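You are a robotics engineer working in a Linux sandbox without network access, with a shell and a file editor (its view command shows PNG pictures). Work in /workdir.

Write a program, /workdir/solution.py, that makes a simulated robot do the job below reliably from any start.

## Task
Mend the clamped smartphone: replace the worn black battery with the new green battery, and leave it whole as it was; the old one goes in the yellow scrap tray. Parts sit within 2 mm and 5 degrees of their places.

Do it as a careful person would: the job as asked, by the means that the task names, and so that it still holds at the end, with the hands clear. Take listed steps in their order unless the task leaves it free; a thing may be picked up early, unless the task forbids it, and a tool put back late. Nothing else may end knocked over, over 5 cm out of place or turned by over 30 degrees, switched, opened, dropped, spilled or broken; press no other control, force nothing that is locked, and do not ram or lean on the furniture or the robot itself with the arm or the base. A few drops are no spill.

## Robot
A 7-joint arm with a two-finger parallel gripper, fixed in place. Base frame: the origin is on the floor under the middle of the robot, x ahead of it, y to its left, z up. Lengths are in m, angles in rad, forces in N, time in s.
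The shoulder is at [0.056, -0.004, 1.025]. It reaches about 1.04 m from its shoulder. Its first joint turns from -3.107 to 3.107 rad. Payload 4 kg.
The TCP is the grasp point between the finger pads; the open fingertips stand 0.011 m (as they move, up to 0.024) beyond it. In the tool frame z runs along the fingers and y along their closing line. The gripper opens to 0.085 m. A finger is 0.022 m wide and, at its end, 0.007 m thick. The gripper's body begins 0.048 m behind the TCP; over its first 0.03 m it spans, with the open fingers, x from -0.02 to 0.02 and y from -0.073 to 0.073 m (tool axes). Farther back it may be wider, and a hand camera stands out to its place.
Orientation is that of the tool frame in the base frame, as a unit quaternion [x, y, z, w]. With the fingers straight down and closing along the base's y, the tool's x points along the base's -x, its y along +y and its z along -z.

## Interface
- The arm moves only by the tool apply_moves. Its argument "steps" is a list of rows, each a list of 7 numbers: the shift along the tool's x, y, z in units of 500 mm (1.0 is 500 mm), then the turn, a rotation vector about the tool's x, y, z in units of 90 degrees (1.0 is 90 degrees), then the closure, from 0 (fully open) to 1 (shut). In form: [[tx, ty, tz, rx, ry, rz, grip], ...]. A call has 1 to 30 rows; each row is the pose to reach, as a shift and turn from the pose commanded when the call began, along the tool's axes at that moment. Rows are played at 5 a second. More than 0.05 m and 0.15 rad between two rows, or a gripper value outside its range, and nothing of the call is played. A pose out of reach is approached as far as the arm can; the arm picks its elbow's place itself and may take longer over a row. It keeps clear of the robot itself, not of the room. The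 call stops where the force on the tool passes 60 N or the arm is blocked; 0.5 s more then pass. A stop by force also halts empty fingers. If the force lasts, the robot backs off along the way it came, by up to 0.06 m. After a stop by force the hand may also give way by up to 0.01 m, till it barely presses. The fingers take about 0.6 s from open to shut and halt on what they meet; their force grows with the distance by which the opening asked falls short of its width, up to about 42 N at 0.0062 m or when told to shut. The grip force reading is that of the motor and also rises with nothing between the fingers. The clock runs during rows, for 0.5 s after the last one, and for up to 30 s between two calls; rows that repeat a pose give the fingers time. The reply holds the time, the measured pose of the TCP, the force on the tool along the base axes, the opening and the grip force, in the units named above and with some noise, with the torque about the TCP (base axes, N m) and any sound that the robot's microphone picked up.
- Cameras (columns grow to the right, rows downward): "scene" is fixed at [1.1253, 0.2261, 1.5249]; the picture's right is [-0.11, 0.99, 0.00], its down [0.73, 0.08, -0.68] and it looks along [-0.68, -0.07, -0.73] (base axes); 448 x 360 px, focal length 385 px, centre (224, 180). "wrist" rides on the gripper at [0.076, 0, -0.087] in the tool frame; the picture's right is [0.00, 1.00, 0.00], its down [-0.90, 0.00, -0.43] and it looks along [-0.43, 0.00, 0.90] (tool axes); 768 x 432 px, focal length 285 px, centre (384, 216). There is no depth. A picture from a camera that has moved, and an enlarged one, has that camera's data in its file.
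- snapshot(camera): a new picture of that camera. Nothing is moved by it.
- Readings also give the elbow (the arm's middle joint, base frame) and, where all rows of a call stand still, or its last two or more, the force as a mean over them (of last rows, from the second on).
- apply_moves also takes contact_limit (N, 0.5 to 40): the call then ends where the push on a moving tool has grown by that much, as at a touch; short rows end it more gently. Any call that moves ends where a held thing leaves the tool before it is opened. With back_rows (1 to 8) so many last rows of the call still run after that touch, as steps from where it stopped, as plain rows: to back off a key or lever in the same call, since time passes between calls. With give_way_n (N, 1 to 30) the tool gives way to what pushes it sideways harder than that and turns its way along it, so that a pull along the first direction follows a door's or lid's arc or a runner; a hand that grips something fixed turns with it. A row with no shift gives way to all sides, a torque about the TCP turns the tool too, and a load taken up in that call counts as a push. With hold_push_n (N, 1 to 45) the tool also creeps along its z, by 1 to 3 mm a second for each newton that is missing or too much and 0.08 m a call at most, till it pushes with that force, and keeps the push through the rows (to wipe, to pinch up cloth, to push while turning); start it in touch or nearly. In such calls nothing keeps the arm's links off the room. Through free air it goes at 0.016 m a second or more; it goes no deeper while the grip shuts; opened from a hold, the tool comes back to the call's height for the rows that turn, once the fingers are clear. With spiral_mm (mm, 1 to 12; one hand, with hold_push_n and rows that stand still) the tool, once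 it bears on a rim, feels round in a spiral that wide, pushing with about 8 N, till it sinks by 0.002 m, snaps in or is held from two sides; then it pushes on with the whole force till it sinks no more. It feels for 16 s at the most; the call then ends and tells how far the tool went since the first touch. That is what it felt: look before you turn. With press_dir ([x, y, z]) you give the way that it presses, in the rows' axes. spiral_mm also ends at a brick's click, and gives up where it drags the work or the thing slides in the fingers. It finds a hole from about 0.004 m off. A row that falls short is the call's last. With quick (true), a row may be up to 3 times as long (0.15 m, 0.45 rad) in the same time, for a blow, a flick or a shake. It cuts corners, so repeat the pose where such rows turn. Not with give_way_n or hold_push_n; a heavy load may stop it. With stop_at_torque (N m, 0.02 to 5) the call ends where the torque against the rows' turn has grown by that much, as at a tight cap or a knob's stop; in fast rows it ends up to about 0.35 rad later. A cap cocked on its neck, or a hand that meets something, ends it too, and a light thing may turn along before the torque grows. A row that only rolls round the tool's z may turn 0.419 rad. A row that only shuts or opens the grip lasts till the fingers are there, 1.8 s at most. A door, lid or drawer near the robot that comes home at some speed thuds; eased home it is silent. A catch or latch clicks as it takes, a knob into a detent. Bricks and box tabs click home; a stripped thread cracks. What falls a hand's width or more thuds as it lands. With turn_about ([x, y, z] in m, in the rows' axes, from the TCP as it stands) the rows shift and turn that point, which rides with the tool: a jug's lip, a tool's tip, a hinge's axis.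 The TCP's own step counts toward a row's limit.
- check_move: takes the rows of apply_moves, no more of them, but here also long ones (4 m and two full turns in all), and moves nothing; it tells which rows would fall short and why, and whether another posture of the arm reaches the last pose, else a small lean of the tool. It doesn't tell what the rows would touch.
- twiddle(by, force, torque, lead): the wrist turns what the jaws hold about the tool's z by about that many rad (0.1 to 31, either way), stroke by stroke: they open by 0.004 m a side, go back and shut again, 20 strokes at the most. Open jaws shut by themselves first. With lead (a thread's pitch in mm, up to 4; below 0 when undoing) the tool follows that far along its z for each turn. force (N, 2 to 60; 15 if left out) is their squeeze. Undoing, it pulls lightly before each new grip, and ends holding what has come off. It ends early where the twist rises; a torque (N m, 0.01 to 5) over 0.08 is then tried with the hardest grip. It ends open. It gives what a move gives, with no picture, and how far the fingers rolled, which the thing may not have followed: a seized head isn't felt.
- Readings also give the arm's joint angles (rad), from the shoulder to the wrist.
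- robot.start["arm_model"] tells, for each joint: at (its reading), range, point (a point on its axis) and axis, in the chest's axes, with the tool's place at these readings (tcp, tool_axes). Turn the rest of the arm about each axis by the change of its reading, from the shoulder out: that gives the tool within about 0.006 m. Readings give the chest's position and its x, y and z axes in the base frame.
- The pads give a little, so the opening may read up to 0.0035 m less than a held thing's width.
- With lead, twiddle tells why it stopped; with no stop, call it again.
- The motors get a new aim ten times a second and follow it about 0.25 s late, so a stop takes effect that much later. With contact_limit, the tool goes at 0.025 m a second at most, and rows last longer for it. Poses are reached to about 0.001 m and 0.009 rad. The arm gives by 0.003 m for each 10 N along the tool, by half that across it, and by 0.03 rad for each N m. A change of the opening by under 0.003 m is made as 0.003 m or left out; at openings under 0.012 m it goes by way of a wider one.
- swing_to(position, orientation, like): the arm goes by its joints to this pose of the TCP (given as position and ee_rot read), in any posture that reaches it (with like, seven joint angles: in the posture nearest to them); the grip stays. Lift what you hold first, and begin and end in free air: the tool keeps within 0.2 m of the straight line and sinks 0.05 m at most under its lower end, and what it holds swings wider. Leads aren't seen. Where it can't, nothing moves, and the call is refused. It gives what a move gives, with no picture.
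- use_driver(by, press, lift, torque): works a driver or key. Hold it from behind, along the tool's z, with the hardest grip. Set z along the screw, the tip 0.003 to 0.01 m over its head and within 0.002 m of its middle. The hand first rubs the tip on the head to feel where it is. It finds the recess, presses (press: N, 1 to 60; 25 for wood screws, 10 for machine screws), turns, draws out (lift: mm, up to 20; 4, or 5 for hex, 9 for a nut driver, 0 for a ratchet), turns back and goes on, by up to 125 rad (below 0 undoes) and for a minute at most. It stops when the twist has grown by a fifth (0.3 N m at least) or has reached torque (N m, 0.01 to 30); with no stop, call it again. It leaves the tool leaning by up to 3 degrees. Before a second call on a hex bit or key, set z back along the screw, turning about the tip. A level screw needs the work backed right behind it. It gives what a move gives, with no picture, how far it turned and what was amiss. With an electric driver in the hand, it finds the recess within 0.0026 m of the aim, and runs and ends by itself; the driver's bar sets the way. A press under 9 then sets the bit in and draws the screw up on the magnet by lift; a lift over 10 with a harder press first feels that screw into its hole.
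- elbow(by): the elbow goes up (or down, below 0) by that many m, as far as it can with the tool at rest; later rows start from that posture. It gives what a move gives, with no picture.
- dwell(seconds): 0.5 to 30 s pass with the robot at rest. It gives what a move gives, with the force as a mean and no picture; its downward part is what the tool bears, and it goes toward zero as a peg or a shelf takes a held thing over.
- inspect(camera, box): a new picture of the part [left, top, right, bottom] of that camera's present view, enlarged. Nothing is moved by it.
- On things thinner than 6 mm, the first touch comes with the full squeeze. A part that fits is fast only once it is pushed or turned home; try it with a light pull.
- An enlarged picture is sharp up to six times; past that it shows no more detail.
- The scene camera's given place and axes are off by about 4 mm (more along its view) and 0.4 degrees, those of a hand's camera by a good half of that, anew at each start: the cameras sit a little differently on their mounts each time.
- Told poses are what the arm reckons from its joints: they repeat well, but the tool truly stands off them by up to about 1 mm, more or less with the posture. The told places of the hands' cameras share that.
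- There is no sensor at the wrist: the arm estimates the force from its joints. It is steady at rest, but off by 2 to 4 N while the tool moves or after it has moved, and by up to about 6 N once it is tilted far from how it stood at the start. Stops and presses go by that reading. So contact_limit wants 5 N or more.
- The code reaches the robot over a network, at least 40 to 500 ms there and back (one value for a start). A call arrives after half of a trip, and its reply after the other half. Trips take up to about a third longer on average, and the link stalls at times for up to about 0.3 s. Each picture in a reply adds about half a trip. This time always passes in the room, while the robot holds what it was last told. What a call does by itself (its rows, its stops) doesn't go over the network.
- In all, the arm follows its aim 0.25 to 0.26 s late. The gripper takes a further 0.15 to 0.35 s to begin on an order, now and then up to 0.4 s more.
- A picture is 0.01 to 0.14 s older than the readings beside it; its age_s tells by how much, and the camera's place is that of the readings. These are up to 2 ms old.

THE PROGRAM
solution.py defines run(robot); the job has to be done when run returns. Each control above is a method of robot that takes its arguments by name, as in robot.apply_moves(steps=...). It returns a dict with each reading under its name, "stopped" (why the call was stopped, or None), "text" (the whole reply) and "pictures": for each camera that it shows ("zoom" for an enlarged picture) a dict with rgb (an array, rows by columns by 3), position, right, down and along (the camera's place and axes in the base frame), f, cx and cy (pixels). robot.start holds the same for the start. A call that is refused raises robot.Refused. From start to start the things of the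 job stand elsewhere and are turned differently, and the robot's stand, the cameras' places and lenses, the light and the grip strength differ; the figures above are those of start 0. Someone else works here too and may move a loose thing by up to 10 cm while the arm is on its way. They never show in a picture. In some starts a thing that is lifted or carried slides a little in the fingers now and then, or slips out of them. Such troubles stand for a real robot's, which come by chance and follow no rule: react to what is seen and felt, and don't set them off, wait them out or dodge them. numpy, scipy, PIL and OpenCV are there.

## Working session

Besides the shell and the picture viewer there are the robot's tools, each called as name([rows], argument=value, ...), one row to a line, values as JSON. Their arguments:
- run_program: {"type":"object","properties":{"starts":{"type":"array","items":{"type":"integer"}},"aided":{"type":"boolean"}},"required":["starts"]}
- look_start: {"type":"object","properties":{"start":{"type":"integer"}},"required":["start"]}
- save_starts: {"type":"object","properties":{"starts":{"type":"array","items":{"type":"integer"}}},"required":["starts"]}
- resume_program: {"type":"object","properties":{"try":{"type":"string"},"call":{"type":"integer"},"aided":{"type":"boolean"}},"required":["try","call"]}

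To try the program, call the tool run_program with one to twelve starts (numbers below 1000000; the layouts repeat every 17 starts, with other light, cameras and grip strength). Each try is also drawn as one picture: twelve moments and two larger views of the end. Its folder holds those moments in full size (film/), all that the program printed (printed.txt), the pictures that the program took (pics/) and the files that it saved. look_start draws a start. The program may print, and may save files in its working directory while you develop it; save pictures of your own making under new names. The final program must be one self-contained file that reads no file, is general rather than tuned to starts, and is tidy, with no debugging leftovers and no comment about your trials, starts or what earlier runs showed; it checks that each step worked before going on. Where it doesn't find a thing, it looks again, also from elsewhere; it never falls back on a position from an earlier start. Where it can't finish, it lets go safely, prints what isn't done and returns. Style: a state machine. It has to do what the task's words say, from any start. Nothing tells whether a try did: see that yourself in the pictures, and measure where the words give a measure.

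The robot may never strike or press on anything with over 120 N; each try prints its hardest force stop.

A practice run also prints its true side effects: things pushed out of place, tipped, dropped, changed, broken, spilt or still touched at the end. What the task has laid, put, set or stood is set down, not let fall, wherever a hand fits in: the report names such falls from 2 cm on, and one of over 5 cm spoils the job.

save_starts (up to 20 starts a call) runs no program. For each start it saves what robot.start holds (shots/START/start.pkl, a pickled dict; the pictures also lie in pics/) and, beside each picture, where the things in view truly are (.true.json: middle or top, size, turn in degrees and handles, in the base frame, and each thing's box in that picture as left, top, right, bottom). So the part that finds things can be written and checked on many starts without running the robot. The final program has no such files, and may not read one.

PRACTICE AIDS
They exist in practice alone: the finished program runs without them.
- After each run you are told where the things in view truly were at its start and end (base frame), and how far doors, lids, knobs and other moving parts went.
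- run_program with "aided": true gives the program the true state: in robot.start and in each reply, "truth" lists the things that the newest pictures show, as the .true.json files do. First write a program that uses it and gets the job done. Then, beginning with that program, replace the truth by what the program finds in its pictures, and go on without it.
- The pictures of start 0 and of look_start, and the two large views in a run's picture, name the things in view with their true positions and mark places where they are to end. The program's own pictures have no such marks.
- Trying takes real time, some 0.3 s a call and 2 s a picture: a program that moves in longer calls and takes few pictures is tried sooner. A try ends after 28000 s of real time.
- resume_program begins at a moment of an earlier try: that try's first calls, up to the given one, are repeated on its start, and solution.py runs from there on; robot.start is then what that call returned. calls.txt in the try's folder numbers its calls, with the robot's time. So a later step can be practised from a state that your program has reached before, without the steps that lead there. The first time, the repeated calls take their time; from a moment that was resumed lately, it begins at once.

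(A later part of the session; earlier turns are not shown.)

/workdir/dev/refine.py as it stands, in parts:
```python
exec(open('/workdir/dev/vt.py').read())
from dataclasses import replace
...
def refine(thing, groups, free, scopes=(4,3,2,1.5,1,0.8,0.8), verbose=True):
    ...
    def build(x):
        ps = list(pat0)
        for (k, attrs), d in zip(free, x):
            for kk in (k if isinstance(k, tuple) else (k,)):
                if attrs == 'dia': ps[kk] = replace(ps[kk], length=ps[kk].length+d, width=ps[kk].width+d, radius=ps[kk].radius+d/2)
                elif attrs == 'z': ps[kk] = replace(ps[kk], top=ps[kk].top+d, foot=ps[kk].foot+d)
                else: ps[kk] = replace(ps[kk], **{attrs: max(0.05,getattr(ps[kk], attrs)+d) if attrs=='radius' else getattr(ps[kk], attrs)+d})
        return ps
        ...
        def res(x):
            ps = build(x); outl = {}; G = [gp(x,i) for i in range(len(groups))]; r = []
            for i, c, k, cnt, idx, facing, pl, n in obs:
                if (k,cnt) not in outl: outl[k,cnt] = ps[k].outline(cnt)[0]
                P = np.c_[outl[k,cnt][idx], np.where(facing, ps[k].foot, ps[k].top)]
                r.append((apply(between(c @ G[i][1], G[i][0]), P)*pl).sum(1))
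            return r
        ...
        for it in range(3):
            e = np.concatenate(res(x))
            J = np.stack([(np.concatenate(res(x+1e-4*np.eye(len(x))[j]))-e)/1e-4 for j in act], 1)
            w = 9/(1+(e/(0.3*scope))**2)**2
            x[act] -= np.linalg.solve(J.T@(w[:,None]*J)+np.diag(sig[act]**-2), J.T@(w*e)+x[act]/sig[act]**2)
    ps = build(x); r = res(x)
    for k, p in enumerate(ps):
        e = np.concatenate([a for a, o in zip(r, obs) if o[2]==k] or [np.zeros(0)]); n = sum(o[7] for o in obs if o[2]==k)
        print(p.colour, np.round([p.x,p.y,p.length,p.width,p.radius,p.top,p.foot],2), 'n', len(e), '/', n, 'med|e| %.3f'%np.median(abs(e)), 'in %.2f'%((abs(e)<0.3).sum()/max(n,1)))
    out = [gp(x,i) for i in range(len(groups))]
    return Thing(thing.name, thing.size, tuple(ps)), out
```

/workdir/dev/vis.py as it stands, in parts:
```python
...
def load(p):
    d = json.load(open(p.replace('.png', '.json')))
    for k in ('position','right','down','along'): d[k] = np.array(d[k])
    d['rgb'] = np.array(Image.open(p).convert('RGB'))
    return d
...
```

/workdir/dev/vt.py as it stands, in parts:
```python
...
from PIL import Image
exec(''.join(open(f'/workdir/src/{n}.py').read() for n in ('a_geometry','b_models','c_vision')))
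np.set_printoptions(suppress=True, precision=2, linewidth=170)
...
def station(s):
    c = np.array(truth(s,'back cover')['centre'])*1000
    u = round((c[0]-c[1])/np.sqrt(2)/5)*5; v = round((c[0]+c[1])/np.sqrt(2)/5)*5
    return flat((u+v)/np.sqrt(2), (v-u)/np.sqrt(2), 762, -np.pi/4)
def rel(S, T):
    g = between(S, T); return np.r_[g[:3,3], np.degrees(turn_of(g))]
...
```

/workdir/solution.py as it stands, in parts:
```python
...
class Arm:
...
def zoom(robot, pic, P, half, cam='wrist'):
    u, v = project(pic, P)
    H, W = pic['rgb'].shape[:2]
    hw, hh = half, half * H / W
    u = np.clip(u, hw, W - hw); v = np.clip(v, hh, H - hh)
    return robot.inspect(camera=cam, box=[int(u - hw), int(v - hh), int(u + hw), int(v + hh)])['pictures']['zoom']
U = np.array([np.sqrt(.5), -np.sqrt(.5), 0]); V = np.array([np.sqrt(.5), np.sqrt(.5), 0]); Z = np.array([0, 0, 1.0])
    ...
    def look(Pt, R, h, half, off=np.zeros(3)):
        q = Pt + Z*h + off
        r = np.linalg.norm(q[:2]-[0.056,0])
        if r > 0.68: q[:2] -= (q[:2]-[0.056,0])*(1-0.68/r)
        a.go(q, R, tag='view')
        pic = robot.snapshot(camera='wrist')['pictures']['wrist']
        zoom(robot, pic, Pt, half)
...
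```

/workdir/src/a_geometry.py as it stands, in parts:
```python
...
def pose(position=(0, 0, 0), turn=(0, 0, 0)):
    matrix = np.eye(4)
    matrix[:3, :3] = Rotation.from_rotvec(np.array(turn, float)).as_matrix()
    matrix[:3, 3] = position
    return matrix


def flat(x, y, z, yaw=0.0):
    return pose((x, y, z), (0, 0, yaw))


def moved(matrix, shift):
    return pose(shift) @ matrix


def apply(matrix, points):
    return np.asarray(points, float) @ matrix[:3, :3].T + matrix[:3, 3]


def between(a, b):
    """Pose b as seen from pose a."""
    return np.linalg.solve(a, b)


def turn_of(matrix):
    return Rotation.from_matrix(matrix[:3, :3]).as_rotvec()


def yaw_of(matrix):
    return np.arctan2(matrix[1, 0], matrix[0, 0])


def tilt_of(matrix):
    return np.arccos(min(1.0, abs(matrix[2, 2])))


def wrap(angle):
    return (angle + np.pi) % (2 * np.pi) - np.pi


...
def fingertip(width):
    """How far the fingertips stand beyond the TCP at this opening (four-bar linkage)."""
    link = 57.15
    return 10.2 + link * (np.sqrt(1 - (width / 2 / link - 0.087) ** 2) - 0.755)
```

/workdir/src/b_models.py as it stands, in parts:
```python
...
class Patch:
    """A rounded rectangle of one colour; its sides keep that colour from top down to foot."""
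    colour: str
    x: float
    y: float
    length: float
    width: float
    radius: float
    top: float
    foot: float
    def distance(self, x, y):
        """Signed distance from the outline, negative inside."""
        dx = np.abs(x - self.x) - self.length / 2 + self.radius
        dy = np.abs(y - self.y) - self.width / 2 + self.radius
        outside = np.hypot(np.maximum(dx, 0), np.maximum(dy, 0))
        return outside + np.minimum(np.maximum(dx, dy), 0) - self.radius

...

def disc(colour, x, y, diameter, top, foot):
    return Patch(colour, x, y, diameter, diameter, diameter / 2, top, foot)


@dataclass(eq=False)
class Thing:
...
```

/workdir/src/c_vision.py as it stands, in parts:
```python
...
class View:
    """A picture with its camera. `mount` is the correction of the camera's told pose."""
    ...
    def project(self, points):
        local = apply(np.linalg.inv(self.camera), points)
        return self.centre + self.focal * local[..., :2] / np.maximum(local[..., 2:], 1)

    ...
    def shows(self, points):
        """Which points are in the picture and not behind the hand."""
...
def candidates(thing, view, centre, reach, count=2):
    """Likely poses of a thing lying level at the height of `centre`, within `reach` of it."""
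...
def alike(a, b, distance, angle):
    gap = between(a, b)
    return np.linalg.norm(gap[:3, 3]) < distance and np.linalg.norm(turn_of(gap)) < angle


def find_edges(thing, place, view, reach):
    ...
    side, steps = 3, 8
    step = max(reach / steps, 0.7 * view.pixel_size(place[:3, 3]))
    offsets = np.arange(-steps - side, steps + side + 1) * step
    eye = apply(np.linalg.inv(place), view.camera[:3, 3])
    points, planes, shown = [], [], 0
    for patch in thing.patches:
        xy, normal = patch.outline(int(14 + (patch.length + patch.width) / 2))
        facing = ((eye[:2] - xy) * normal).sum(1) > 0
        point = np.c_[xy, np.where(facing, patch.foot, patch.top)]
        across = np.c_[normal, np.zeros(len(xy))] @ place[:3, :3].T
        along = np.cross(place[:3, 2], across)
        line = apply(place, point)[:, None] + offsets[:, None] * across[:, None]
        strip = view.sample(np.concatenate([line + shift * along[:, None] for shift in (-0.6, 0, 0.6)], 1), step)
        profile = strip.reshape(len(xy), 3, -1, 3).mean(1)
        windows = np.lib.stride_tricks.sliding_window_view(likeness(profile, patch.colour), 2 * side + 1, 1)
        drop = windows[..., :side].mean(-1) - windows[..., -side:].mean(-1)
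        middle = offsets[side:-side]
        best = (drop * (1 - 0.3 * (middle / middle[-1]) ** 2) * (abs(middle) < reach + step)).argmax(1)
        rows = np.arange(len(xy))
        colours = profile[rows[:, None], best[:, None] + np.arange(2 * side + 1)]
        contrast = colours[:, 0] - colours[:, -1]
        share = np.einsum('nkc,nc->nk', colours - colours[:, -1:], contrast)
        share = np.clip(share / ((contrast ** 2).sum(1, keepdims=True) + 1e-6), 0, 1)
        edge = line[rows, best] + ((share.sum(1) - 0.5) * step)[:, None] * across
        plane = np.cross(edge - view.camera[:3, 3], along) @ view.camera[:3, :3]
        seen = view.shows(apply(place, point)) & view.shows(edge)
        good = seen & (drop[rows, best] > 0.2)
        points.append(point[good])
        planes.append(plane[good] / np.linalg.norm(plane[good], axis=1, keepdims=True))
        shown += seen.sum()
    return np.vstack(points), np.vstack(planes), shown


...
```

```bash
cd /workdir; python - <<'E'
import re
p='src/b_models.py'; s=open(p).read()
i=s.index('@dataclass(eq=False)')
s=s[:i]+'''def block(x0, x1, y0, y1, top):
    return Patch('plain', (x0 + x1) / 2, (y0 + y1) / 2, x1 - x0, y1 - y0, 0.1, top, 0)


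@dataclass(frozen=True, eq=False)
class Thing:
    """A thing's own frame lies under its middle; x runs along the phone when it is seated."""
    name: str
    size: tuple
    patches: tuple
    symmetric: bool = False     # looks the same after half a turn
    seat: tuple = None          # its place in the station's frame
    hold: tuple = None          # best x of the fingers, and height of their tips
    leeway: tuple = None        # how far both may be off when it is put into the phone
    handle: int = 0             # the patch that the fingers close on

    def height(self, x, y):
        """Height of the top over points of its own frame; far below where it isn't."""
        return np.max([np.where(patch.distance(x, y) < 0, patch.top, -1000) for patch in self.patches], axis=0)

    def corners(self):
        return np.array(list(product((-0.5, 0.5), (-0.5, 0.5), (0, 1)))) * self.size


def battery(name, colour):
    patches = (Patch(colour, 4, 0, 63.2, 43.8, 2.1, 4.1, 0.8), Patch('orange', -32, 0, 7.7, 43.7, 0.3, 2.2, 0),
               Patch('light', 27.6, 0, 9.1, 40, 0.3, 5, 5))
    return Thing(name, (72, 44, 5), patches, seat=(17, 0, 24), hold=(0, 0.7), leeway=(7, 1.5))


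COVER = Thing('back cover', (147, 72, 21),
              (Patch('blue', 0, 0, 146.6, 71.2, 8.4, 7.9, None), disc('light', 4, 0, 35.6, 21),
               disc('dark', -57.9, 16.9, 11.7, 12.2), disc('dark', -43.9, 16.9, 11.7, 12.2)),
              seat=(0, 0, 24), hold=(4, 11.5), leeway=(8, 5), handle=1)
PLATE = Thing('coil plate', (78, 56, 3),
              (Patch('dark', 0, 0, 78, 56, 0.5, 3, 0), disc('orange', -6, 0, 44.3, 3.2), disc('plain', -6, 0, 19.5, 3.2)),
              seat=(29, 0, 29), hold=(0, -2), leeway=(12, 3))
CONNECTOR = Thing('connector', (16, 24, 4.4),
                  (Patch('orange', 0, 0, 16, 24, 1.5, 4, 0.5), Patch('plain', 0, 0, 9, 16, 0.8, 4.4, 4.4)),
                  symmetric=True, seat=(-20.6, 0, 26.7), hold=(-3, 1.2), leeway=(3, 1.5))
WORN = battery('worn battery', 'dark')
FRESH = battery('new battery', 'green')
TRAY = Thing('scrap tray', (85, 125, 20), (Patch('yellow', 0, 0, 85, 125, 7, 19.3, None),), symmetric=True)
TRAY_WALL, TRAY_FLOOR = 4.5, 4.0

# The repair station; its frame lies on the mat under the middle of the clamped phone.
RIB_TOP = 7
STATION = Thing('station', (635, 190, 34), (
    block(-310, 325, -105, 85, 0), block(-98, 98, -49, 49, 12), block(-72, 72, -36, 36, 24),      # mat, holder, phone
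    block(-86, 86, -20, 20, 24), block(85, 104, -8, 8, 28),                                       # clamp
    block(-67, -19, -30, 30, 26.8), block(-65, -36, -27, -2, 30), block(-66, -38, 10, 24, 33),    # board
    block(52, 68, -30, 30, 29), *(block(59, 63, y - 2, y + 2, 34) for y in (-18, 18)),            # pegs
    *(block(x, x + 15, y - 1, y + 1, 27.5) for x in (-19, 37) for y in (-23.3, 23.3)),            # rails
    *(block(135, 195, y - 2, y + 2, RIB_TOP) for y in (-72, -46, 22, 48)),
    *(block(x - 2, x + 2, -85, 15, RIB_TOP) for x in (-278, -246))))

# Where parts can lie so that the fingers get round them again: x, y, z and yaw at the station.
ACROSS = -np.pi / 2
RESTS = {
    COVER: [(-180, -10, 0, ACROSS), (-200, -10, 0, ACROSS), (-160, -10, 0, ACROSS)],
    PLATE: [(-262, -35, RIB_TOP, ACROSS), (165, -59, RIB_TOP, 0), (165, 35, RIB_TOP, 0)],
    CONNECTOR: [(-121, 0, 0, 0), (-121, -65, 0, 0), (-121, 55, 0, 0), (0, -80, 0, 0)],
    FRESH: [(165, -59, RIB_TOP, 0), (165, 35, RIB_TOP, 0)],
    WORN: [(165, -59, RIB_TOP, 0), (165, 35, RIB_TOP, 0)],
}

'''
s=s.replace("""def disc(colour, x, y, diameter, top, foot):
    return Patch(colour, x, y, diameter, diameter, diameter / 2, top, foot)""","""def disc(colour, x, y, diameter, top):
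    return Patch(colour, x, y, diameter, diameter, diameter / 2, top, top)""")
s=s.replace('''"""A rounded rectangle of one colour; its sides keep that colour from top down to foot."""''','''"""A rounded rectangle of one colour. Its sides keep that colour down to `foot` (None: no clear edge)."""''')
open(p,'w').write(s)
p='src/c_vision.py'; s=open(p).read()
s=s.replace("""        point = np.c_[xy, np.where(facing, patch.foot, patch.top)]
""","""        point = np.c_[xy, np.where(facing, patch.foot or 0, patch.top)]
""")
s=s.replace("""        seen = view.shows(apply(place, point)) & view.shows(edge)
""","""        seen = view.shows(apply(place, point)) & view.shows(edge) & ~(facing & (patch.foot is None))
""")
open(p,'w').write(s)
E
sed -i 's/np.where(facing, ps\[k\].foot, ps\[k\].top)/np.where(facing, ps[k].foot or 0, ps[k].top)/; s/foot=ps\[kk\].foot+d/foot=ps[kk].foot+d/; s/p.top,p.foot\]/p.top,p.foot or 0]/' dev/refine.py
cat > src/d_arm.py <<'E'

# ---------------------------------------------------------------- moving

FULL_OPENING = 85.0
FINGER_WIDTH, FINGER_THICKNESS = 22.0, 7.0
SQUEEZE = 8.0                       # opening asked below a thing's width for the full grip force
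TOUCH = 6.0                         # N
DOWN = pose(turn=(0, np.pi, 0))     # the tool over a thing: fingers down, closing across it


class Mishap(Exception):
    """A step went wrong; the job can go on after a new look."""


class Arm:
    """Moves the tool to poses in the base frame."""

    def __init__(self, robot):
        self.robot, self.reply = robot, robot.start
        self.aim, self.opening = self.tool, FULL_OPENING
        self.held_width = None
        self.sounds = ''
        model = robot.start['arm_model']
        points = 1000 * np.array(model['point'])
        self.shoulder = points[1] + 1000 * np.array(robot.start['chest position'])
        self.span = np.linalg.norm(np.diff(points[[1, 3, 5]], axis=0), axis=1).sum()
        self.hand_length = np.linalg.norm(1000 * np.array(model['tcp']) - points[5])

    @property
    def tool(self):
        return pose(1000 * np.array(self.reply['position']), Rotation.from_quat(self.reply['ee_rot']).as_rotvec())

    @property
    def width(self):
        return 1000 * self.reply['width']

    @property
    def force(self):
        return np.array(self.reply['contact_force'])

    def holding(self):
        return self.held_width is not None and self.width > self.held_width - SQUEEZE / 2

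    def overreach(self, target):
        """How far the wrist would lie outside the arm's reach (below 0: inside)."""
        return np.linalg.norm(apply(target, (0, 0, -self.hand_length)) - self.shoulder) - self.span + 4

    def swing(self, target):
        """The turn about the vertical that leads to `target`, and the last joint's angle there."""
        def bearing(tool):
            x, y = tool[:2, 3] - self.shoulder[:2]
            return np.arctan2(y, x)
        now = self.reply['joint angles'][6]
        carried = wrap(bearing(target) - bearing(self.aim))
        then = wrap(now + yaw_of(target) - yaw_of(self.aim) - carried)
        return then - now + carried, then

    def reaches(self, target):
        return self.overreach(target) < 0 and abs(self.swing(target)[1]) < 2.7

    def play(self, poses, **options):
        """Run one call through these poses. False if it ended short of the last one."""
        steps = [between(self.aim, target) for target in poses]
        closure = float(np.clip(1 - self.opening / FULL_OPENING, 0, 1))
        rows = [[*map(float, step[:3, 3] / 500), *map(float, turn_of(step) / (np.pi / 2)), closure] for step in steps]
        self.reply = self.robot.apply_moves(steps=rows, **options)
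        text, stop = self.reply['text'], self.reply['stopped'] or ''
        self.sounds += ' '.join(line for line in text.splitlines() if line.startswith('heard'))
        if 'out of reach' in text:
            self.aim = self.tool
            raise Mishap('a place is out of reach')
        if "row's line" in text:
            line = poses[-1][:3, 3] - self.aim[:3, 3]
            got = (self.tool[:3, 3] - self.aim[:3, 3]) @ line / max(line @ line, 1e-9)
            self.aim = moved(self.aim, got * line)
        else:
            self.aim = self.tool if stop else poses[-1]
        if self.held_width and not self.holding():
            raise Mishap('it slipped out of the fingers')
        if stop and 'left the tool' not in stop and 'contact_limit' not in options:
            raise Mishap('the hand met something')
        return not stop

    def move(self, target, stride=40.0, touch=False):
        """Go straight to `target`. With `touch`, stop at a contact and give False."""
        options = {'contact_limit': TOUCH} if touch else {}
        for _ in range(12):
            start, swing = self.aim, self.swing(target)[0]
            shift = target[:3, 3] - start[:3, 3]
            rest = turn_of(between(pose(turn=swing * UP) @ start, target))
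            count = int(max(np.linalg.norm(shift) / stride, (abs(swing) + np.linalg.norm(rest)) / 0.13)) + 1
            poses = []
            for share in np.arange(1, min(count, 30, int(1.5 * count / max(abs(swing), 0.01))) + 1) / count:
                poses.append(pose(turn=share * swing * UP) @ start @ pose(turn=share * rest))
                poses[-1][:3, 3] = start[:3, 3] + share * shift
            if self.play(poses, **options):
                if len(poses) == count:
                    return True
            elif 'left the tool' not in self.reply['stopped']:
                return False
        raise Mishap('the arm does not get there')

    def shift(self, vector, **options):
        return self.move(moved(self.aim, vector), **options)

    def travel(self, target, height, stride=40.0):
        """Go to `target` with the TCP no lower than `height` on the way."""
        if self.aim[2, 3] < height - 2:
            self.shift(UP * (height - self.aim[2, 3]), stride=stride)
        self.move(moved(target, UP * max(0, height - target[2, 3])), stride)
        if target[2, 3] < height:
            self.move(target, stride)

    def set_opening(self, opening):
        self.opening = float(np.clip(opening, 0, FULL_OPENING))
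        self.play([self.aim])

    def level(self, height, tolerance=0.3):
        """Bring the TCP to a height more exactly than one move does."""
        for _ in range(5):
            error = height - self.tool[2, 3]
            if abs(error) < tolerance:
                break
            self.shift(UP * 0.8 * error)

    def lower(self, target, overshoot):
        """Come down onto `target` by touch. Gives how far above it the tool stopped."""
        for _ in range(3):
            before = self.tool[2, 3]
            free = self.shift(UP * (target[2, 3] - overshoot - self.aim[2, 3]), stride=2, touch=True)
            gap = self.tool[2, 3] - target[2, 3]
            if free or gap < 2.5 or before - self.tool[2, 3] < 1:
                break
        if free and overshoot:
            self.shift(UP * (self.tool[2, 3] - self.aim[2, 3]))
        return gap

    def release(self, room):
        self.held_width = None
        self.set_opening(self.width + room)


class Eyes:
    """Takes pictures, and keeps the correction of the hand camera's mount."""

    def __init__(self, robot, arm):
        self.robot, self.arm = robot, arm
        self.mount = np.eye(4)
        self.blank = robot.start['pictures']['wrist']
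        self.in_tool = between(arm.tool, View(self.blank).told)

    def view(self, reply, name):
        return View(reply['pictures'][name], self.mount, self.arm.tool, self.arm.width)

    def wide(self):
        return self.view(self.robot.snapshot(camera='wrist'), 'wrist')

    def scene(self):
        return View(self.robot.snapshot(camera='scene')['pictures']['scene'])

    def close(self, thing, place, margin):
        """An enlarged picture of a thing and `margin` around it."""
        lens = View(self.blank)
        lens.camera = self.arm.tool @ self.in_tool @ self.mount
        pixels = lens.project(apply(place, thing.corners() + np.sign(thing.corners()) * (margin, margin, 0)))
        frame = np.array(lens.rgb.shape[1::-1])
        size = frame * np.clip((np.ptp(pixels, axis=0) / frame).max(), 1 / 6, 1)
        corner = np.clip((pixels.min(0) + pixels.max(0) - size) / 2, 0, frame - size)
        box = [int(round(value)) for value in (*corner, *(corner + size))]
        return self.view(self.robot.inspect(camera='wrist', box=box), 'zoom')

E
cat > src/e_grasp.py <<'E'

# ---------------------------------------------------------------- choosing a grip

@dataclass
class Grasp:
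    tool: np.ndarray
    width: float
    opening: float
    score: float = 0.0


def terrain(points, station, places):
    """Height of the station, or of the things that lie on it, under each point."""
    local = apply(np.linalg.inv(station), points)
    height = station[2, 3] + np.maximum(STATION.height(local[:, 0], local[:, 1]), -2)
    for thing, place in places.items():
        x, y, _ = apply(np.linalg.inv(place), np.c_[points[:, :2], np.full(len(points), place[2, 3])]).T
        top = thing.height(x, y)
        if thing is TRAY:
            top = np.where(TRAY.patches[0].distance(x, y) < -TRAY_WALL, TRAY_FLOOR, top)
        height = np.maximum(height, apply(place, np.c_[x, y, top + 1])[:, 2])
    return height


def finger_points(width, opening):
    """The undersides of both fingers in the tool's frame, all the way from `opening` to `width`."""
    inner = np.linspace(width / 2 + 1, opening / 2, 3)
    section = [(y + dy, fingertip(2 * y)) for y in inner for dy in np.linspace(0, FINGER_THICKNESS + 0.8, 4)]
    section += [(opening / 2 + FINGER_THICKNESS + 1 + out, fingertip(opening) - 8 - 1.4 * out)
                for out in range(0, 24, 3)]
    return np.array([(x, side * y, z) for x in np.linspace(-1, 1, 11) * (FINGER_WIDTH / 2 + 1)
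                     for side in (-1, 1) for y, z in section])


def plain_grasp(thing, place, room=8.0):
    """The grip with which a part goes into the phone and comes out of it."""
    width = thing.patches[thing.handle].width
    x, tip = thing.hold
    return Grasp(place @ pose((x, 0, tip + fingertip(width))) @ DOWN, width, width + room)


def plan_grasp(thing, place, station, others, arm):
    """The best grip on a loose thing for which the fingers find room, or None."""
    handle = thing.patches[thing.handle]
    length, width = thing.size[:2] if thing.handle == 0 else (handle.length, handle.width)
    top = thing.size[2]
    best = None
    for quarter in range(4):
        across, along = (length, width) if quarter % 2 else (width, length)
        middle = np.array([thing.hold[0] if thing.handle or quarter % 2 == 0 else 0, 0, 0])
        sideways = max(along / 2 - 7, 0) if thing.handle == 0 else 0
        base = place @ pose(middle, (0, 0, quarter * np.pi / 2))
        upright = flat(*base[:3, 3], yaw_of(base))
        slope = turn_of(between(upright, base))
        for offset, follow, room in product(np.unique(np.linspace(-sideways, sideways, 21)),
                                            (1, 0.5, 0) if tilt_of(place) > 0.04 else (0,), (8, 5.5, 3.5)):
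            if across + room > FULL_OPENING - 1:
                continue
            tool = upright @ pose(turn=follow * slope * (1, 0, 0)) @ DOWN
            tool[:3, 3] = apply(base, (offset, 0, top / 2))
            edges = apply(between(tool, base), [(offset, side * across / 2, top) for side in (-1, 1)])[:, 2]
            tool = tool @ pose((0, 0, edges.max() + top - thing.hold[1] - fingertip(across)))
            points = apply(tool, finger_points(across, across + room))
            lift = max(0, (terrain(points, station, others) + 0.6 - points[:, 2]).max() / abs(tool[2, 2]))
            tool = tool @ pose((0, 0, -lift))
            overlap = top - thing.hold[1] - lift
            score = (min(overlap, 3.6) + 0.08 * room - 0.03 * abs(offset) - (0, 0.9, 1.2, 0.9)[quarter]
                     + 0.3 * follow)
            if overlap > 1.8 and arm.reaches(tool) and (best is None or score > best.score):
                best = Grasp(tool, across, across + room, score)
    return best

E
cat > src/f_job.py <<'E'

# ---------------------------------------------------------------- the job

class State(Enum):
    SURVEY = auto()     # find the phone, calibrate the hand camera
    LOCATE = auto()     # look at the part of the present step; the step is done if it is where it belongs
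    GRASP = auto()
    LIFT = auto()
    LAY = auto()        # set the part down on a rest or in the tray
    INSERT = auto()
    PRESS = auto()
    ADVANCE = auto()
    RECOVER = auto()
    END = auto()


class Goal(Enum):
    ASIDE = 'taken off and laid aside'
    TRAY = 'put in the scrap tray'
    SEAT = 'pressed home in the phone'


STEPS = ((COVER, Goal.ASIDE), (PLATE, Goal.ASIDE), (CONNECTOR, Goal.ASIDE), (WORN, Goal.TRAY),
         (FRESH, Goal.SEAT), (CONNECTOR, Goal.SEAT), (PLATE, Goal.SEAT), (COVER, Goal.SEAT))

LOOKS_PER_STEP = 12
CARRY_HEIGHT = 41.0     # of a carried part's underside over the mat
FREE_HEIGHT = 95.0      # of the empty hand's TCP over the mat
PRESS_FORCE = 49.0      # N
GOOD_FIT = 0.5

# How far a pose may be off its guess: x, y, z in mm, then the turns about them in rad.
LOOSE = (10, 10, 10, 0.3, 0.3, 0.3)
LEVEL = (10, 10, 0.05, 0.001, 0.001, 0.3)
HELD = (5, 0.7, 5, 0.02, 0.1, 0.02)
HELD_BY_KNOB = (5, 0.7, 5, 0.02, 0.1, 0.1)
MOUNT = (2.5, 2.5, 4, 0.005, 0.005, 0.005)


@dataclass
class Progress:
    """What is known about the present step."""
    looks: int = 0
    presses: int = 0
    insertions: int = 0
    tip_change: float = 0.0
    snapped: bool = False
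    blocked: list = field(default_factory=list)


class Job:
    def __init__(self, robot):
        self.arm = Arm(robot)
        self.eyes = Eyes(robot, self.arm)
        self.station = None
        self.places = {}        # where each thing was last seen or left
        self.seats = {}         # where each part sat, as seen from the grip on it
        self.grip = None        # the held part's pose in the tool's frame
        self.steps = list(STEPS)
        self.now = Progress()

    @property
    def part(self):
        return self.steps[0][0]

    @property
    def goal(self):
        return self.steps[0][1]

    def run(self):
        state = State.SURVEY
        while state is not State.END:
            try:
                state = getattr(self, state.name.lower())()
            except Mishap as mishap:
                print(f'{self.part.name}: {mishap}')
                state = State.END if state in (State.SURVEY, State.RECOVER) else State.RECOVER

    # -------- where things belong

    def over_mat(self, height):
        return self.station[2, 3] + height

    def seat(self, thing):
        return self.station @ pose(thing.seat)

    def in_seat(self, thing, place, distance=2.5):
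        return alike(self.seat(thing), place, distance, 0.09)

    def on_phone(self, thing, place):
        x, y, _ = apply(between(self.station, place), thing.corners()).T
        return x.min() < 90 and x.max() > -90 and y.min() < 40 and y.max() > -40

    def in_tray(self, place):
        x, y, z = apply(between(self.places[TRAY], place), WORN.corners()).T
        return TRAY.patches[0].distance(x, y).max() < 0 and z.max() < TRAY.size[2]

    def others(self):
        return {thing: place for thing, place in self.places.items() if thing is not self.part}

    # -------- looking

    def hover(self, place, height, aside=0.0, turn=0.0):
        """Bring the open hand over a place, or as near as the arm reaches."""
        tool = flat(*place[:2, 3], place[2, 3] + height, yaw_of(self.station)) @ pose((0, aside, 0), turn * UP) @ DOWN
        tool[2, 3] = max(tool[2, 3], self.over_mat(FREE_HEIGHT))
        while self.arm.overreach(tool) > -12:
            tool = moved(tool, 0.01 * (self.arm.shoulder - tool[:3, 3]) * (1, 1, 0))
        if self.arm.aim[2, 3] < self.over_mat(FREE_HEIGHT) - 2:
            self.arm.shift(UP * (self.over_mat(FREE_HEIGHT) - self.arm.aim[2, 3]))
        self.arm.opening = FULL_OPENING
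        self.arm.move(tool)

    def best_fit(self, thing, view, centre, reach, heights):
        """The best pose of a thing in one view, or None."""
        best, level = None, GOOD_FIT
        for height in heights:
            for guess in candidates(thing, view, np.r_[centre[:2], height], reach):
                place, quality, _ = fit(thing, guess, [view], LEVEL if thing is TRAY else LOOSE, 5)
                if quality > level:
                    best, level = place, quality
        if best is not None and thing.symmetric:
            if abs(wrap(yaw_of(best) - yaw_of(self.places.get(thing, self.station)))) > np.pi / 2:
                best = best @ pose(turn=np.pi * UP)
        return best

    def measure(self, thing, near):
        """A thing's exact pose from two close views, if it lies near where it is expected."""
        views = []
        for aside in (-50, 0):
            self.hover(near, 90, aside)
            views.append(self.eyes.close(thing, near, 18))
        place = self.best_fit(thing, views[-1], near[:3, 3], 15, [near[2, 3]])
        if place is None:
            return None
        place, quality, _ = fit(thing, place, views, LEVEL if thing is TRAY else LOOSE, 3)
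        return place if quality > GOOD_FIT else None

    def find(self, thing):
        """Look for a thing where it was, then all over the station."""
        last = self.places.get(thing)
        place = None if last is None else self.measure(thing, last)
        start = self.station if last is None else last
        heights = [self.over_mat(height) for height in ((0,) if thing is TRAY else (3, 28))]
        spots = [self.station @ pose((x, y, 0)) for y in (0, 90) for x in (200, 0, -200)]
        for spot in [start, *spots]:
            if place is not None:
                break
            self.hover(flat(*spot[:2, 3], self.over_mat(0)), 190)
            rough = self.best_fit(thing, self.eyes.wide(), spot[:3, 3], 170, heights)
            place = None if rough is None else self.measure(thing, rough)
        if place is None:
            raise Mishap(f'the {thing.name} is not to be seen')
        self.places[thing] = place
        return place

    def see_held(self):
        """Measure how the part sits in the fingers. False if that isn't clear."""
        tool, part = self.arm.tool, self.part
        square = alike(self.square_grip(), self.grip, 1000, 0.1)
        slack = LOOSE if not square else HELD_BY_KNOB if part is COVER else HELD
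        views = [self.eyes.close(part, tool @ self.grip, 8)]
        fits = [fit(part, tool @ self.grip, views, slack, 3)]
        if fits[0][1] < 0.7:
            for slide, pitch in product((-12, -6, 0, 6, 12), (-0.25, 0, 0.25)):
                fits.append(fit(part, tool @ pose((slide, 0, 0)) @ self.grip @ pose(turn=(0, pitch, 0)), views, slack, 5))
        place, quality, _ = max(fits, key=lambda result: result[1])
        if quality > GOOD_FIT:
            self.grip = between(tool, place)
        return quality > GOOD_FIT

    def square_grip(self):
        return np.linalg.inv(plain_grasp(self.part, np.eye(4)).tool)

    def grip_suits_seat(self):
        error = self.square_grip() @ np.linalg.inv(self.grip)
        offset = between(self.grip, self.square_grip())
        turn = np.abs(turn_of(error))
        held_at = np.linalg.inv(self.grip)[:3, 3] - np.linalg.inv(self.square_grip())[:3, 3]
        return (abs(held_at[0]) < self.part.leeway[0] and abs(held_at[2]) < self.part.leeway[1]
                and turn[:2].max() < 0.06 and turn[2] < (0.6 if self.part is COVER else 0.06))

    def carry(self, place, gap):
        """Carry the held part, low, to `gap` above a place."""
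        tool = moved(place @ np.linalg.inv(self.grip), UP * gap)
        hang = max(hand[2, 3] - apply(hand @ self.grip, self.part.corners())[:, 2].min() for hand in (self.arm.aim, tool))
        self.arm.travel(tool, self.over_mat(CARRY_HEIGHT) + hang, stride=25)

    # -------- states

    def survey(self):
        arm, eyes = self.arm, self.eyes
        cover = self.find_phone()
        self.station = flat(*cover[:2, 3], cover[2, 3] - COVER.seat[2], yaw_of(cover))
        views = []
        for along, aside, height, turn in ((0, 0, 170, 0), (-20, -20, 85, ACROSS), (60, -20, 85, ACROSS),
                                           (20, -70, 85, 0), (10, 20, 85, 0)):
            self.hover(cover @ pose((along, 0, 0)), height, aside, turn)
            views.append(eyes.close(COVER, cover, 14))
        cover, quality, mount = fit(COVER, self.seat(COVER), views, (10, 10, 10, 0.001, 0.001, 0.1), 6, MOUNT)
        knob = cover @ pose((COVER.hold[0], 0, COVER.size[2] + fingertip(0))) @ DOWN
        arm.opening = 0
        arm.move(moved(knob, UP * 16))
        arm.set_opening(0)
        gap = arm.lower(knob, 16)
        arm.shift(UP * 30)
        cover, quality, further = fit(COVER, moved(cover, UP * gap), views, LEVEL, 6, MOUNT)
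        if abs(gap) > 12 or quality < GOOD_FIT:
            raise Mishap('the phone could not be measured')
        eyes.mount = mount @ further
        self.station = flat(*cover[:2, 3], cover[2, 3] - COVER.seat[2], yaw_of(cover))
        self.places = {thing: self.seat(thing) for thing in (COVER, PLATE, CONNECTOR, WORN)}
        return State.LOCATE

    def find_phone(self):
        """Look where the fixed camera shows something like the phone, then all over the bench."""
        arm = self.arm
        ahead = arm.shoulder + (450, 0, -240)
        likely = [guess[:2, 3] for guess in candidates(COVER, self.eyes.scene(), ahead, 650, 3)]
        sweep = [arm.shoulder[:2] + 600 * np.array([np.cos(angle), np.sin(angle)]) for angle in (0.7, 0.1, 1.3, -0.5, -1.1)]
        for spot in likely + sweep:
            ray = spot - arm.shoulder[:2]
            over = arm.shoulder[:2] + ray * min(1, 560 / np.linalg.norm(ray))
            arm.move(flat(*over, max(arm.aim[2, 3] - 100, arm.shoulder[2] - 20), np.arctan2(ray[1], ray[0]) + ACROSS) @ DOWN)
            cover = self.best_fit(COVER, self.eyes.wide(), spot, 200, ahead[2] + np.array([0, -50, 50]))
            if cover is not None:
                return cover
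        raise Mishap('the phone is not to be seen')

    def locate(self):
        part, goal = self.steps[0]
        self.now.looks += 1
        if self.now.looks > LOOKS_PER_STEP:
            return State.END
        if goal is Goal.TRAY or (part is FRESH and TRAY not in self.places):
            self.find(TRAY)
        place = self.find(part)
        if goal is Goal.ASIDE and not self.on_phone(part, place):
            return State.ADVANCE
        if goal is Goal.TRAY and self.in_tray(place):
            return State.ADVANCE
        if goal is Goal.SEAT and self.in_seat(part, place):
            if self.now.snapped:
                return State.ADVANCE
            if self.now.presses % 3 < 2:
                return State.PRESS
            self.now.presses += 1
        return State.GRASP

    def grasp(self):
        arm, part, place = self.arm, self.part, self.places[self.part]
        seated = self.in_seat(part, place)
        if seated:
            place = flat(*place[:2, 3], self.seat(part)[2, 3], yaw_of(self.station))
            grasp = plain_grasp(part, place)
        else:
            grasp = plan_grasp(part, place, self.station, self.others(), arm)
        if grasp is None:
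            raise Mishap('the fingers find no room round it')
        target = moved(grasp.tool, UP * self.now.tip_change)
        arm.opening = grasp.opening
        arm.travel(target @ pose((0, 0, -14)), self.over_mat(FREE_HEIGHT - 15))
        arm.set_opening(grasp.opening)
        target_aim = moved(target, 0.5 * (arm.aim[:3, 3] - arm.tool[:3, 3]))
        if not arm.move(target_aim, stride=2, touch=True) and arm.tool[2, 3] - target[2, 3] > 1.5:
            raise Mishap('the fingers came down on something')
        arm.level(target[2, 3])
        arm.set_opening(grasp.width - 2)
        arm.set_opening(grasp.width - SQUEEZE)
        if abs(arm.width - grasp.width) > 1.8:
            self.now.tip_change += 0.6 if arm.width > grasp.width else -0.5
            raise Mishap('the fingers did not close on it')
        arm.held_width = arm.width
        self.grip = between(arm.tool, place)
        self.grip[1, 3] = 0 if part is not COVER else self.grip[1, 3]
        if seated and self.goal is not Goal.SEAT and part not in self.seats:
            seen = self.see_held()
            self.seats[part] = arm.tool @ self.grip if seen else self.seat(part)
        return State.LIFT

    def lift(self):
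        arm = self.arm
        start = arm.tool[2, 3]
        while arm.tool[2, 3] - start < 5:
            if arm.aim[2, 3] - arm.tool[2, 3] > 32:
                raise Mishap('it does not come loose')
            arm.shift(UP * 6, stride=2)
        clear = self.see_held()
        if self.goal is Goal.SEAT and clear and self.grip_suits_seat():
            return State.INSERT
        return State.LAY

    def lay(self):
        arm, part = self.arm, self.part
        if self.goal is Goal.TRAY:
            place = self.places[TRAY] @ pose((0, 0, TRAY_FLOOR))
        else:
            place = self.free_rest()
        self.carry(place, 24 if self.goal is Goal.TRAY else 12)
        self.see_held()
        tool = place @ np.linalg.inv(self.grip)
        arm.move(moved(tool, UP * (arm.aim[2, 3] - tool[2, 3])))
        if arm.lower(tool, 8) > 4:
            self.now.blocked.append(place)
        self.let_go()
        return State.LOCATE

    def free_rest(self):
        """The first of the part's rests on which nothing else lies."""
        rests = [self.station @ flat(*rest) for rest in RESTS[self.part]]
        room = np.array(self.part.size[:2]) / 2 + 12
        grid = np.array(list(product(np.linspace(-room[0], room[0], 25), np.linspace(-room[1], room[1], 25), [0])))
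        for rest in rests:
            points = apply(rest, grid)
            taken = (terrain(points, self.station, self.others()) > terrain(points, self.station, {})).any()
            blocked = any(alike(rest, other, 1, 0.1) for other in self.now.blocked)
            if not taken and not blocked and self.arm.reaches(rest @ np.linalg.inv(self.grip)):
                return rest
        return rests[0]

    def let_go(self):
        self.places[self.part] = self.arm.tool @ self.grip
        self.arm.release(7)
        self.arm.shift(UP * 20, stride=10)

    def insert(self):
        arm, part = self.arm, self.part
        seat = self.seats.get(WORN if part is FRESH else part, self.seat(part))
        self.carry(seat, 13)
        for nudge in ((0, 0), (0, 0), (0.8, 0), (-0.8, 0), (0, 0.8), (0, -0.8)):
            if not self.see_held() or not self.grip_suits_seat():
                return State.LAY
            tool = seat @ pose((*nudge, 0)) @ np.linalg.inv(self.grip)
            errors = []
            for gap in (11, 9, 7):
                arm.move(moved(tool, UP * gap))
                errors.append(arm.aim[:3, 3] - arm.tool[:3, 3])
            arm.shift(np.mean(errors, axis=0) * (1, 1, 0))
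            arm.sounds = ''
            self.now.insertions += 1
            if arm.lower(tool, 6) < 2.2:
                self.let_go()
                return State.PRESS
            arm.shift(UP * (tool[2, 3] + 11 - arm.aim[2, 3]), stride=4)
        return State.LAY

    def press(self):
        arm, part = self.arm, self.part
        self.now.presses += 1
        top = self.seat(part) @ pose((COVER.hold[0] if part is COVER else 0, 0, part.size[2] + fingertip(0))) @ DOWN
        arm.opening = 0
        arm.travel(moved(top, UP * 12), top[2, 3] + 12)
        arm.set_opening(0)
        if arm.lower(top, 6) > 3:
            raise Mishap('it stands too high to be pressed')
        while 'snap' not in arm.sounds and arm.force[2] < PRESS_FORCE and arm.tool[2, 3] - arm.aim[2, 3] < 36:
            arm.shift(UP * -3, stride=1)
        arm.shift(UP * -3 * (arm.force[2] < 30), stride=1)
        self.now.snapped = 'snap' in arm.sounds
        arm.shift(UP * (top[2, 3] + 20 - arm.aim[2, 3]), stride=8)
        return State.LOCATE

    def advance(self):
        self.steps.pop(0)
        self.now, self.arm.sounds = Progress(), ''
        return State.LOCATE if self.steps else State.END

    def recover(self):
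        """After a mishap: a part that is still held goes to a rest, an empty hand backs off."""
        if self.arm.holding():
            self.now.looks += 1
            if self.now.looks <= LOOKS_PER_STEP and not self.in_seat(self.part, self.arm.tool @ self.grip):
                return State.LAY
        self.leave()
        return State.LOCATE

    def leave(self):
        """Set down what is held, and take the hand clear."""
        arm = self.arm
        arm.aim = moved(arm.aim, UP * (arm.tool[2, 3] - arm.aim[2, 3]))if False else arm.aim
        if arm.holding():
            arm.lower(moved(arm.aim, UP * -60), 0)
        if arm.held_width:
            self.places[self.part] = arm.tool @ self.grip
        if arm.opening < arm.width - 1 or arm.held_width:
            arm.release(7)
        arm.shift(UP * 30, stride=10)


def run(robot):
    job = Job(robot)
    try:
        job.run()
    except robot.Refused as refusal:
        print(f'The robot refused a call: {refusal}')
    try:
        job.leave()
        job.arm.shift(UP * 40)
    except (Mishap, robot.Refused) as trouble:
        print(f'The hand could not be taken clear: {trouble}')
    for part, goal in job.steps:
        print(f'Not done: the {part.name} is not {goal.value}.')
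    if not job.steps:
        print('Done: the new battery is in, the phone is whole, the worn battery is in the scrap tray.')
E
cat > dev/trace.py <<'E'

# ======== development tracing (not part of the final program)
import pickle as _pickle, time as _time
_log = open('trace.txt', 'w', buffering=1); _J = [None]; _fits = []
def _rel(T):
    S = _J[0].station if _J[0] is not None and _J[0].station is not None else np.eye(4)
    g = between(S, T)
    if g[2, 2] < 0: g = g @ DOWN
    return '(%.1f %.1f %.1f | %.1f %.1f %.1f)' % (*g[:3, 3], *np.degrees(turn_of(g)))
def _L(*a): print(*a, file=_log)
def _wrap(cls, name, after):
    f = getattr(cls, name)
    def g(self, *a, **k):
        r = f(self, *a, **k); after(self, r, *a, **k); return r
    setattr(cls, name, g)
for _s in State:
    if _s is State.END: continue
    def _mk(n):
        f = getattr(Job, n)
        def g(self):
            _J[0] = self; _L(f'== {n} {self.part.name} t={self.arm.reply["time_s"]} call={self.arm.robot._n}')
            try: return f(self)
            except Mishap as e: _L('!! MISHAP', e); raise
        setattr(Job, n, g)
    _mk(_s.name.lower())
_play = Arm.play
def _p(self, poses, **o):
    try: return _play(self, poses, **o)
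    finally:
        r = self.reply; e = self.tool[:3, 3] - self.aim[:3, 3]
        if _J[0].station is not None: e = e @ _J[0].station[:3, :3]
        x = [l[:70] for l in r['text'].split('\n') if l.startswith(('heard', 'stopped', 'out of'))]
        _L('    mv', _rel(self.tool), 'e', np.round(e, 1), 'F', np.round(self.force).astype(int), 'w %.1f' % self.width, 'gf %d' % r['gripper_force'], *x)
Arm.play = _p
_fit = fit
def fit(thing, guess, views, slack, reach=4.0, mount_slack=None):
    r = _fit(thing, guess, views, slack, reach, mount_slack)
    _L('     fit', thing.name, len(views), _rel(guess), '->', _rel(r[0]), 'q %.2f' % r[1], *([np.round(r[2][:3, 3], 2), np.round(np.degrees(turn_of(r[2])), 2)] if mount_slack else []))
    return r
_view = Eyes.view
def _v(self, reply, name):
    v = _view(self, reply, name); v.call = self.robot._n - 1
    for t in reply.get('truth', []):
        if 'tilt' in t and any(k in t['name'] for k in ('battery c', 'coil', 'back cover', 'black battery', 'green battery', 'scrap')):
            c = np.array(t['centre']) * 1000; c[2] = t['foot_top_z'][0] * 1000
            if _seen.get(t['name']) != (t['centre'], t['yaw'], t['tilt']):
                _seen[t['name']] = (t['centre'], t['yaw'], t['tilt']); _L('      TRUE', t['name'], _rel(flat(*c, np.radians(t['yaw']))), 'tilt', t['tilt'])
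    _meta.append(dict(call=v.call, name=name, tool=v.tool, opening=v.opening, mount=self.mount, station=_J[0].station, part=_J[0].part.name))
    _pickle.dump(_meta, open('meta.pkl', 'wb')); return v
_seen = {}; _meta = []
Eyes.view = _v
def _held(self, r):
    _L('  held', r, 'part', _rel(self.arm.tool @ self.grip), 'offset', np.round((np.linalg.inv(self.grip) - np.linalg.inv(self.square_grip()))[:3, 3], 2), np.round(np.degrees(turn_of(self.square_grip() @ np.linalg.inv(self.grip))), 1))
    _meta[-1].update(kind='held', thing=self.part.name, place=self.arm.tool @ self.grip, ok=r); _pickle.dump(_meta, open('meta.pkl', 'wb'))
_wrap(Job, 'see_held', _held)
def _meas(self, r, thing, near):
    _L('  measured', thing.name, None if r is None else _rel(r))
    for m in _meta[-2:]: m.update(kind='measure', thing=thing.name, place=r, near=near)
    _pickle.dump(_meta, open('meta.pkl', 'wb'))
_wrap(Job, 'measure', _meas)
_wrap(Arm, 'lower', lambda self, r, *a: _L('  lowered gap %.2f' % r))
_plan = plan_grasp
def plan_grasp(*a):
    t = _time.time(); g = _plan(*a); _L('  plan', g and (_rel(g.tool), g.width, g.opening, round(g.score, 2)), '%.1fs' % (_time.time() - t)); return g
E
cat > build.sh <<'E'
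#!/bin/bash
cd /workdir; cat src/[a-f]_*.py > solution.py
if [ "$1" = trace ]; then cat dev/trace.py >> solution.py; fi
python -c "import ast;ast.parse(open('/workdir/solution.py').read())" && wc -l solution.py
E
chmod +x build.sh; ./build.sh trace
cat > /tmp/t4.py <<'E'
import pickle, json, time
exec(''.join(open(f).read() for f in sorted(__import__('glob').glob('/workdir/src/[a-f]_*.py'))))
exec(open('/workdir/dev/vt.py').read().replace("exec(''.join","#"))
class R: pass
for s in range(17):
    r=R(); r.start=pickle.load(open(f'/workdir/shots/{s}/start.pkl','rb')); arm=Arm(r); S=station(s)
    c=candidates(COVER, View(r.start['pictures']['scene']), arm.shoulder+(450,0,-240), 650, 3)
    print(s, round(arm.span,1), round(arm.hand_length,1), [np.round(rel(S,x)[[0,1,5]]).tolist() for x in c])
E
python /tmp/t4.py
```

```text
1059 solution.py
0 735.2 309.5 [[-5.0, 5.0, -0.0], [-3.0, 10.0, -38.0], [-9.0, -7.0, -15.0]]
1 735.3 309.5 [[-1.0, 0.0, -0.0], [-1.0, 12.0, -15.0], [1.0, 14.0, 15.0]]
2 735.2 309.5 [[-15.0, 4.0, -0.0], [-13.0, 9.0, -38.0], [-20.0, 17.0, -22.0]]
3 735.2 309.5 [[-2.0, -1.0, -0.0], [-0.0, 5.0, -45.0], [-0.0, 13.0, 15.0]]
4 735.1 309.5 [[-10.0, 4.0, -0.0], [-3.0, -4.0, 143.0], [-16.0, -6.0, -15.0]]
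5 735.2 309.5 [[-3.0, -7.0, -0.0], [-7.0, -19.0, -15.0], [3.0, 6.0, 15.0]]
6 735.1 309.5 [[-9.0, -3.0, -0.0], [-12.0, -15.0, -15.0], [-7.0, 6.0, -45.0]]
7 735.2 309.5 [[426.0, -39.0, 173.0], [609.0, -90.0, -83.0], [-1.0, -9.0, 143.0]]
8 735.2 309.5 [[6.0, 8.0, -0.0], [8.0, 10.0, -30.0], [1.0, -6.0, -15.0]]
9 735.2 309.5 [[7.0, 9.0, -38.0], [3.0, 20.0, -15.0], [-48.0, 26.0, -165.0]]
10 735.1 309.5 [[-1.0, -2.0, -0.0], [1.0, -0.0, -53.0], [3.0, 9.0, 15.0]]
11 735.2 309.5 [[1.0, 10.0, -0.0], [2.0, 12.0, -30.0], [1.0, 22.0, 15.0]]
12 735.2 309.5 [[-10.0, 13.0, -45.0], [-8.0, 27.0, -22.0], [-12.0, 8.0, -7.0]]
13 735.2 309.5 [[-4.0, -2.0, -0.0], [-1.0, 1.0, -38.0], [-10.0, -16.0, -15.0]]
14 735.2 309.5 [[-1.0, 10.0, -30.0], [-5.0, 25.0, -7.0], [490.0, -36.0, 180.0]]
15 735.2 309.5 [[-6.0, 4.0, -0.0], [-4.0, 9.0, -30.0], [-12.0, -6.0, -15.0]]
16 735.1 309.5 [[1.0, -0.0, -0.0], [9.0, -8.0, 143.0], [-3.0, -12.0, -15.0]]
```

run_program(starts=[0], aided=true)

```text
start 0: the program ran to its end; ended at 765 s after 700 calls; force stops 0; side effects: none; picture: runs/016_start0/film.png
truly, at the start (base frame, m): new green battery middle [0.533, 0.32, 0.771], turned -47.0 degrees; phone back cover middle [0.421, 0.407, 0.797], turned -45.0 degrees; yellow scrap tray top [0.594, 0.211, 0.766], turned -45.0 degrees; scrap tray middle [0.594, 0.211, 0.772], turned -45.0 degrees; phone leaflet middle [0.767, 0.063, 0.829], turned -45.0 degrees
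truly, at the end (base frame, m): new green battery middle [0.433, 0.395, 0.788], turned -45.0 degrees; battery connector middle [0.336, 0.492, 0.764], turned -45.0 degrees; charging coil plate middle [0.211, 0.566, 0.77], turned -135.0 degrees; phone back cover middle [0.287, 0.526, 0.773], turned -135.0 degrees; worn black battery middle [0.594, 0.212, 0.768], turned -45.0 degrees; yellow scrap tray top [0.594, 0.211, 0.766], turned -45.0 degrees; scrap tray middle [0.594, 0.211, 0.772], turned -45.0 degrees; white phone middle [0.421, 0.647, 0.764], turned 45.0 degrees; tester charge key middle [0.657, 0.571, 0.786], slid to -0.0 (shut 0.0, open 0.001); battery tester switch middle [0.684, 0.542, 0.786], turned to -14.0 degrees (shut -14.0, open 14.0); charger lead middle [0.431, 0.762, 0.762]; battery tester middle [0.718, 0.654, 0.799], turned -45.0 degrees; tester contact lid middle [0.729, 0.665, 0.834], turned to -0.0 degrees (shut 0.0, open 105.0)
truly, parts that move: tester charge key slides from 0 (shut) to 1 (open) mm: -0 at the start, -0 to -0 on the way, -0 at the end; battery tester switch turns from -14 (shut) to 14 (open) degrees: -14 at the start, -14 to -14 on the way, -14 at the end; tester contact lid turns from 0 (shut) to 105 (open) degrees: -0 at the start, -0 to -0 on the way, -0 at the end; warming plate switch turns from -14 (shut) to 14 (open) degrees: -14 at the start, -14 to -14 on the way, -14 at the end; warming plate dial turns from 0 (shut) to 180 (open) degrees: 0 at the start, 0 to 0 on the way, 0 at the end; UV lamp drawer slides from 0 (shut) to 165 (open) mm: 0 at the start, 0 to 0 on the way, 0 at the end; UV lamp start key slides from 0 (shut) to 1 (open) mm: -0 at the start, -0 to -0 on the way, -0 at the end
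Not done: the new battery is not pressed home in the phone.
Not done: the connector is not pressed home in the phone.
Not done: the coil plate is not pressed home in the phone.
Not done: the back cover is not pressed home in the phone.
```

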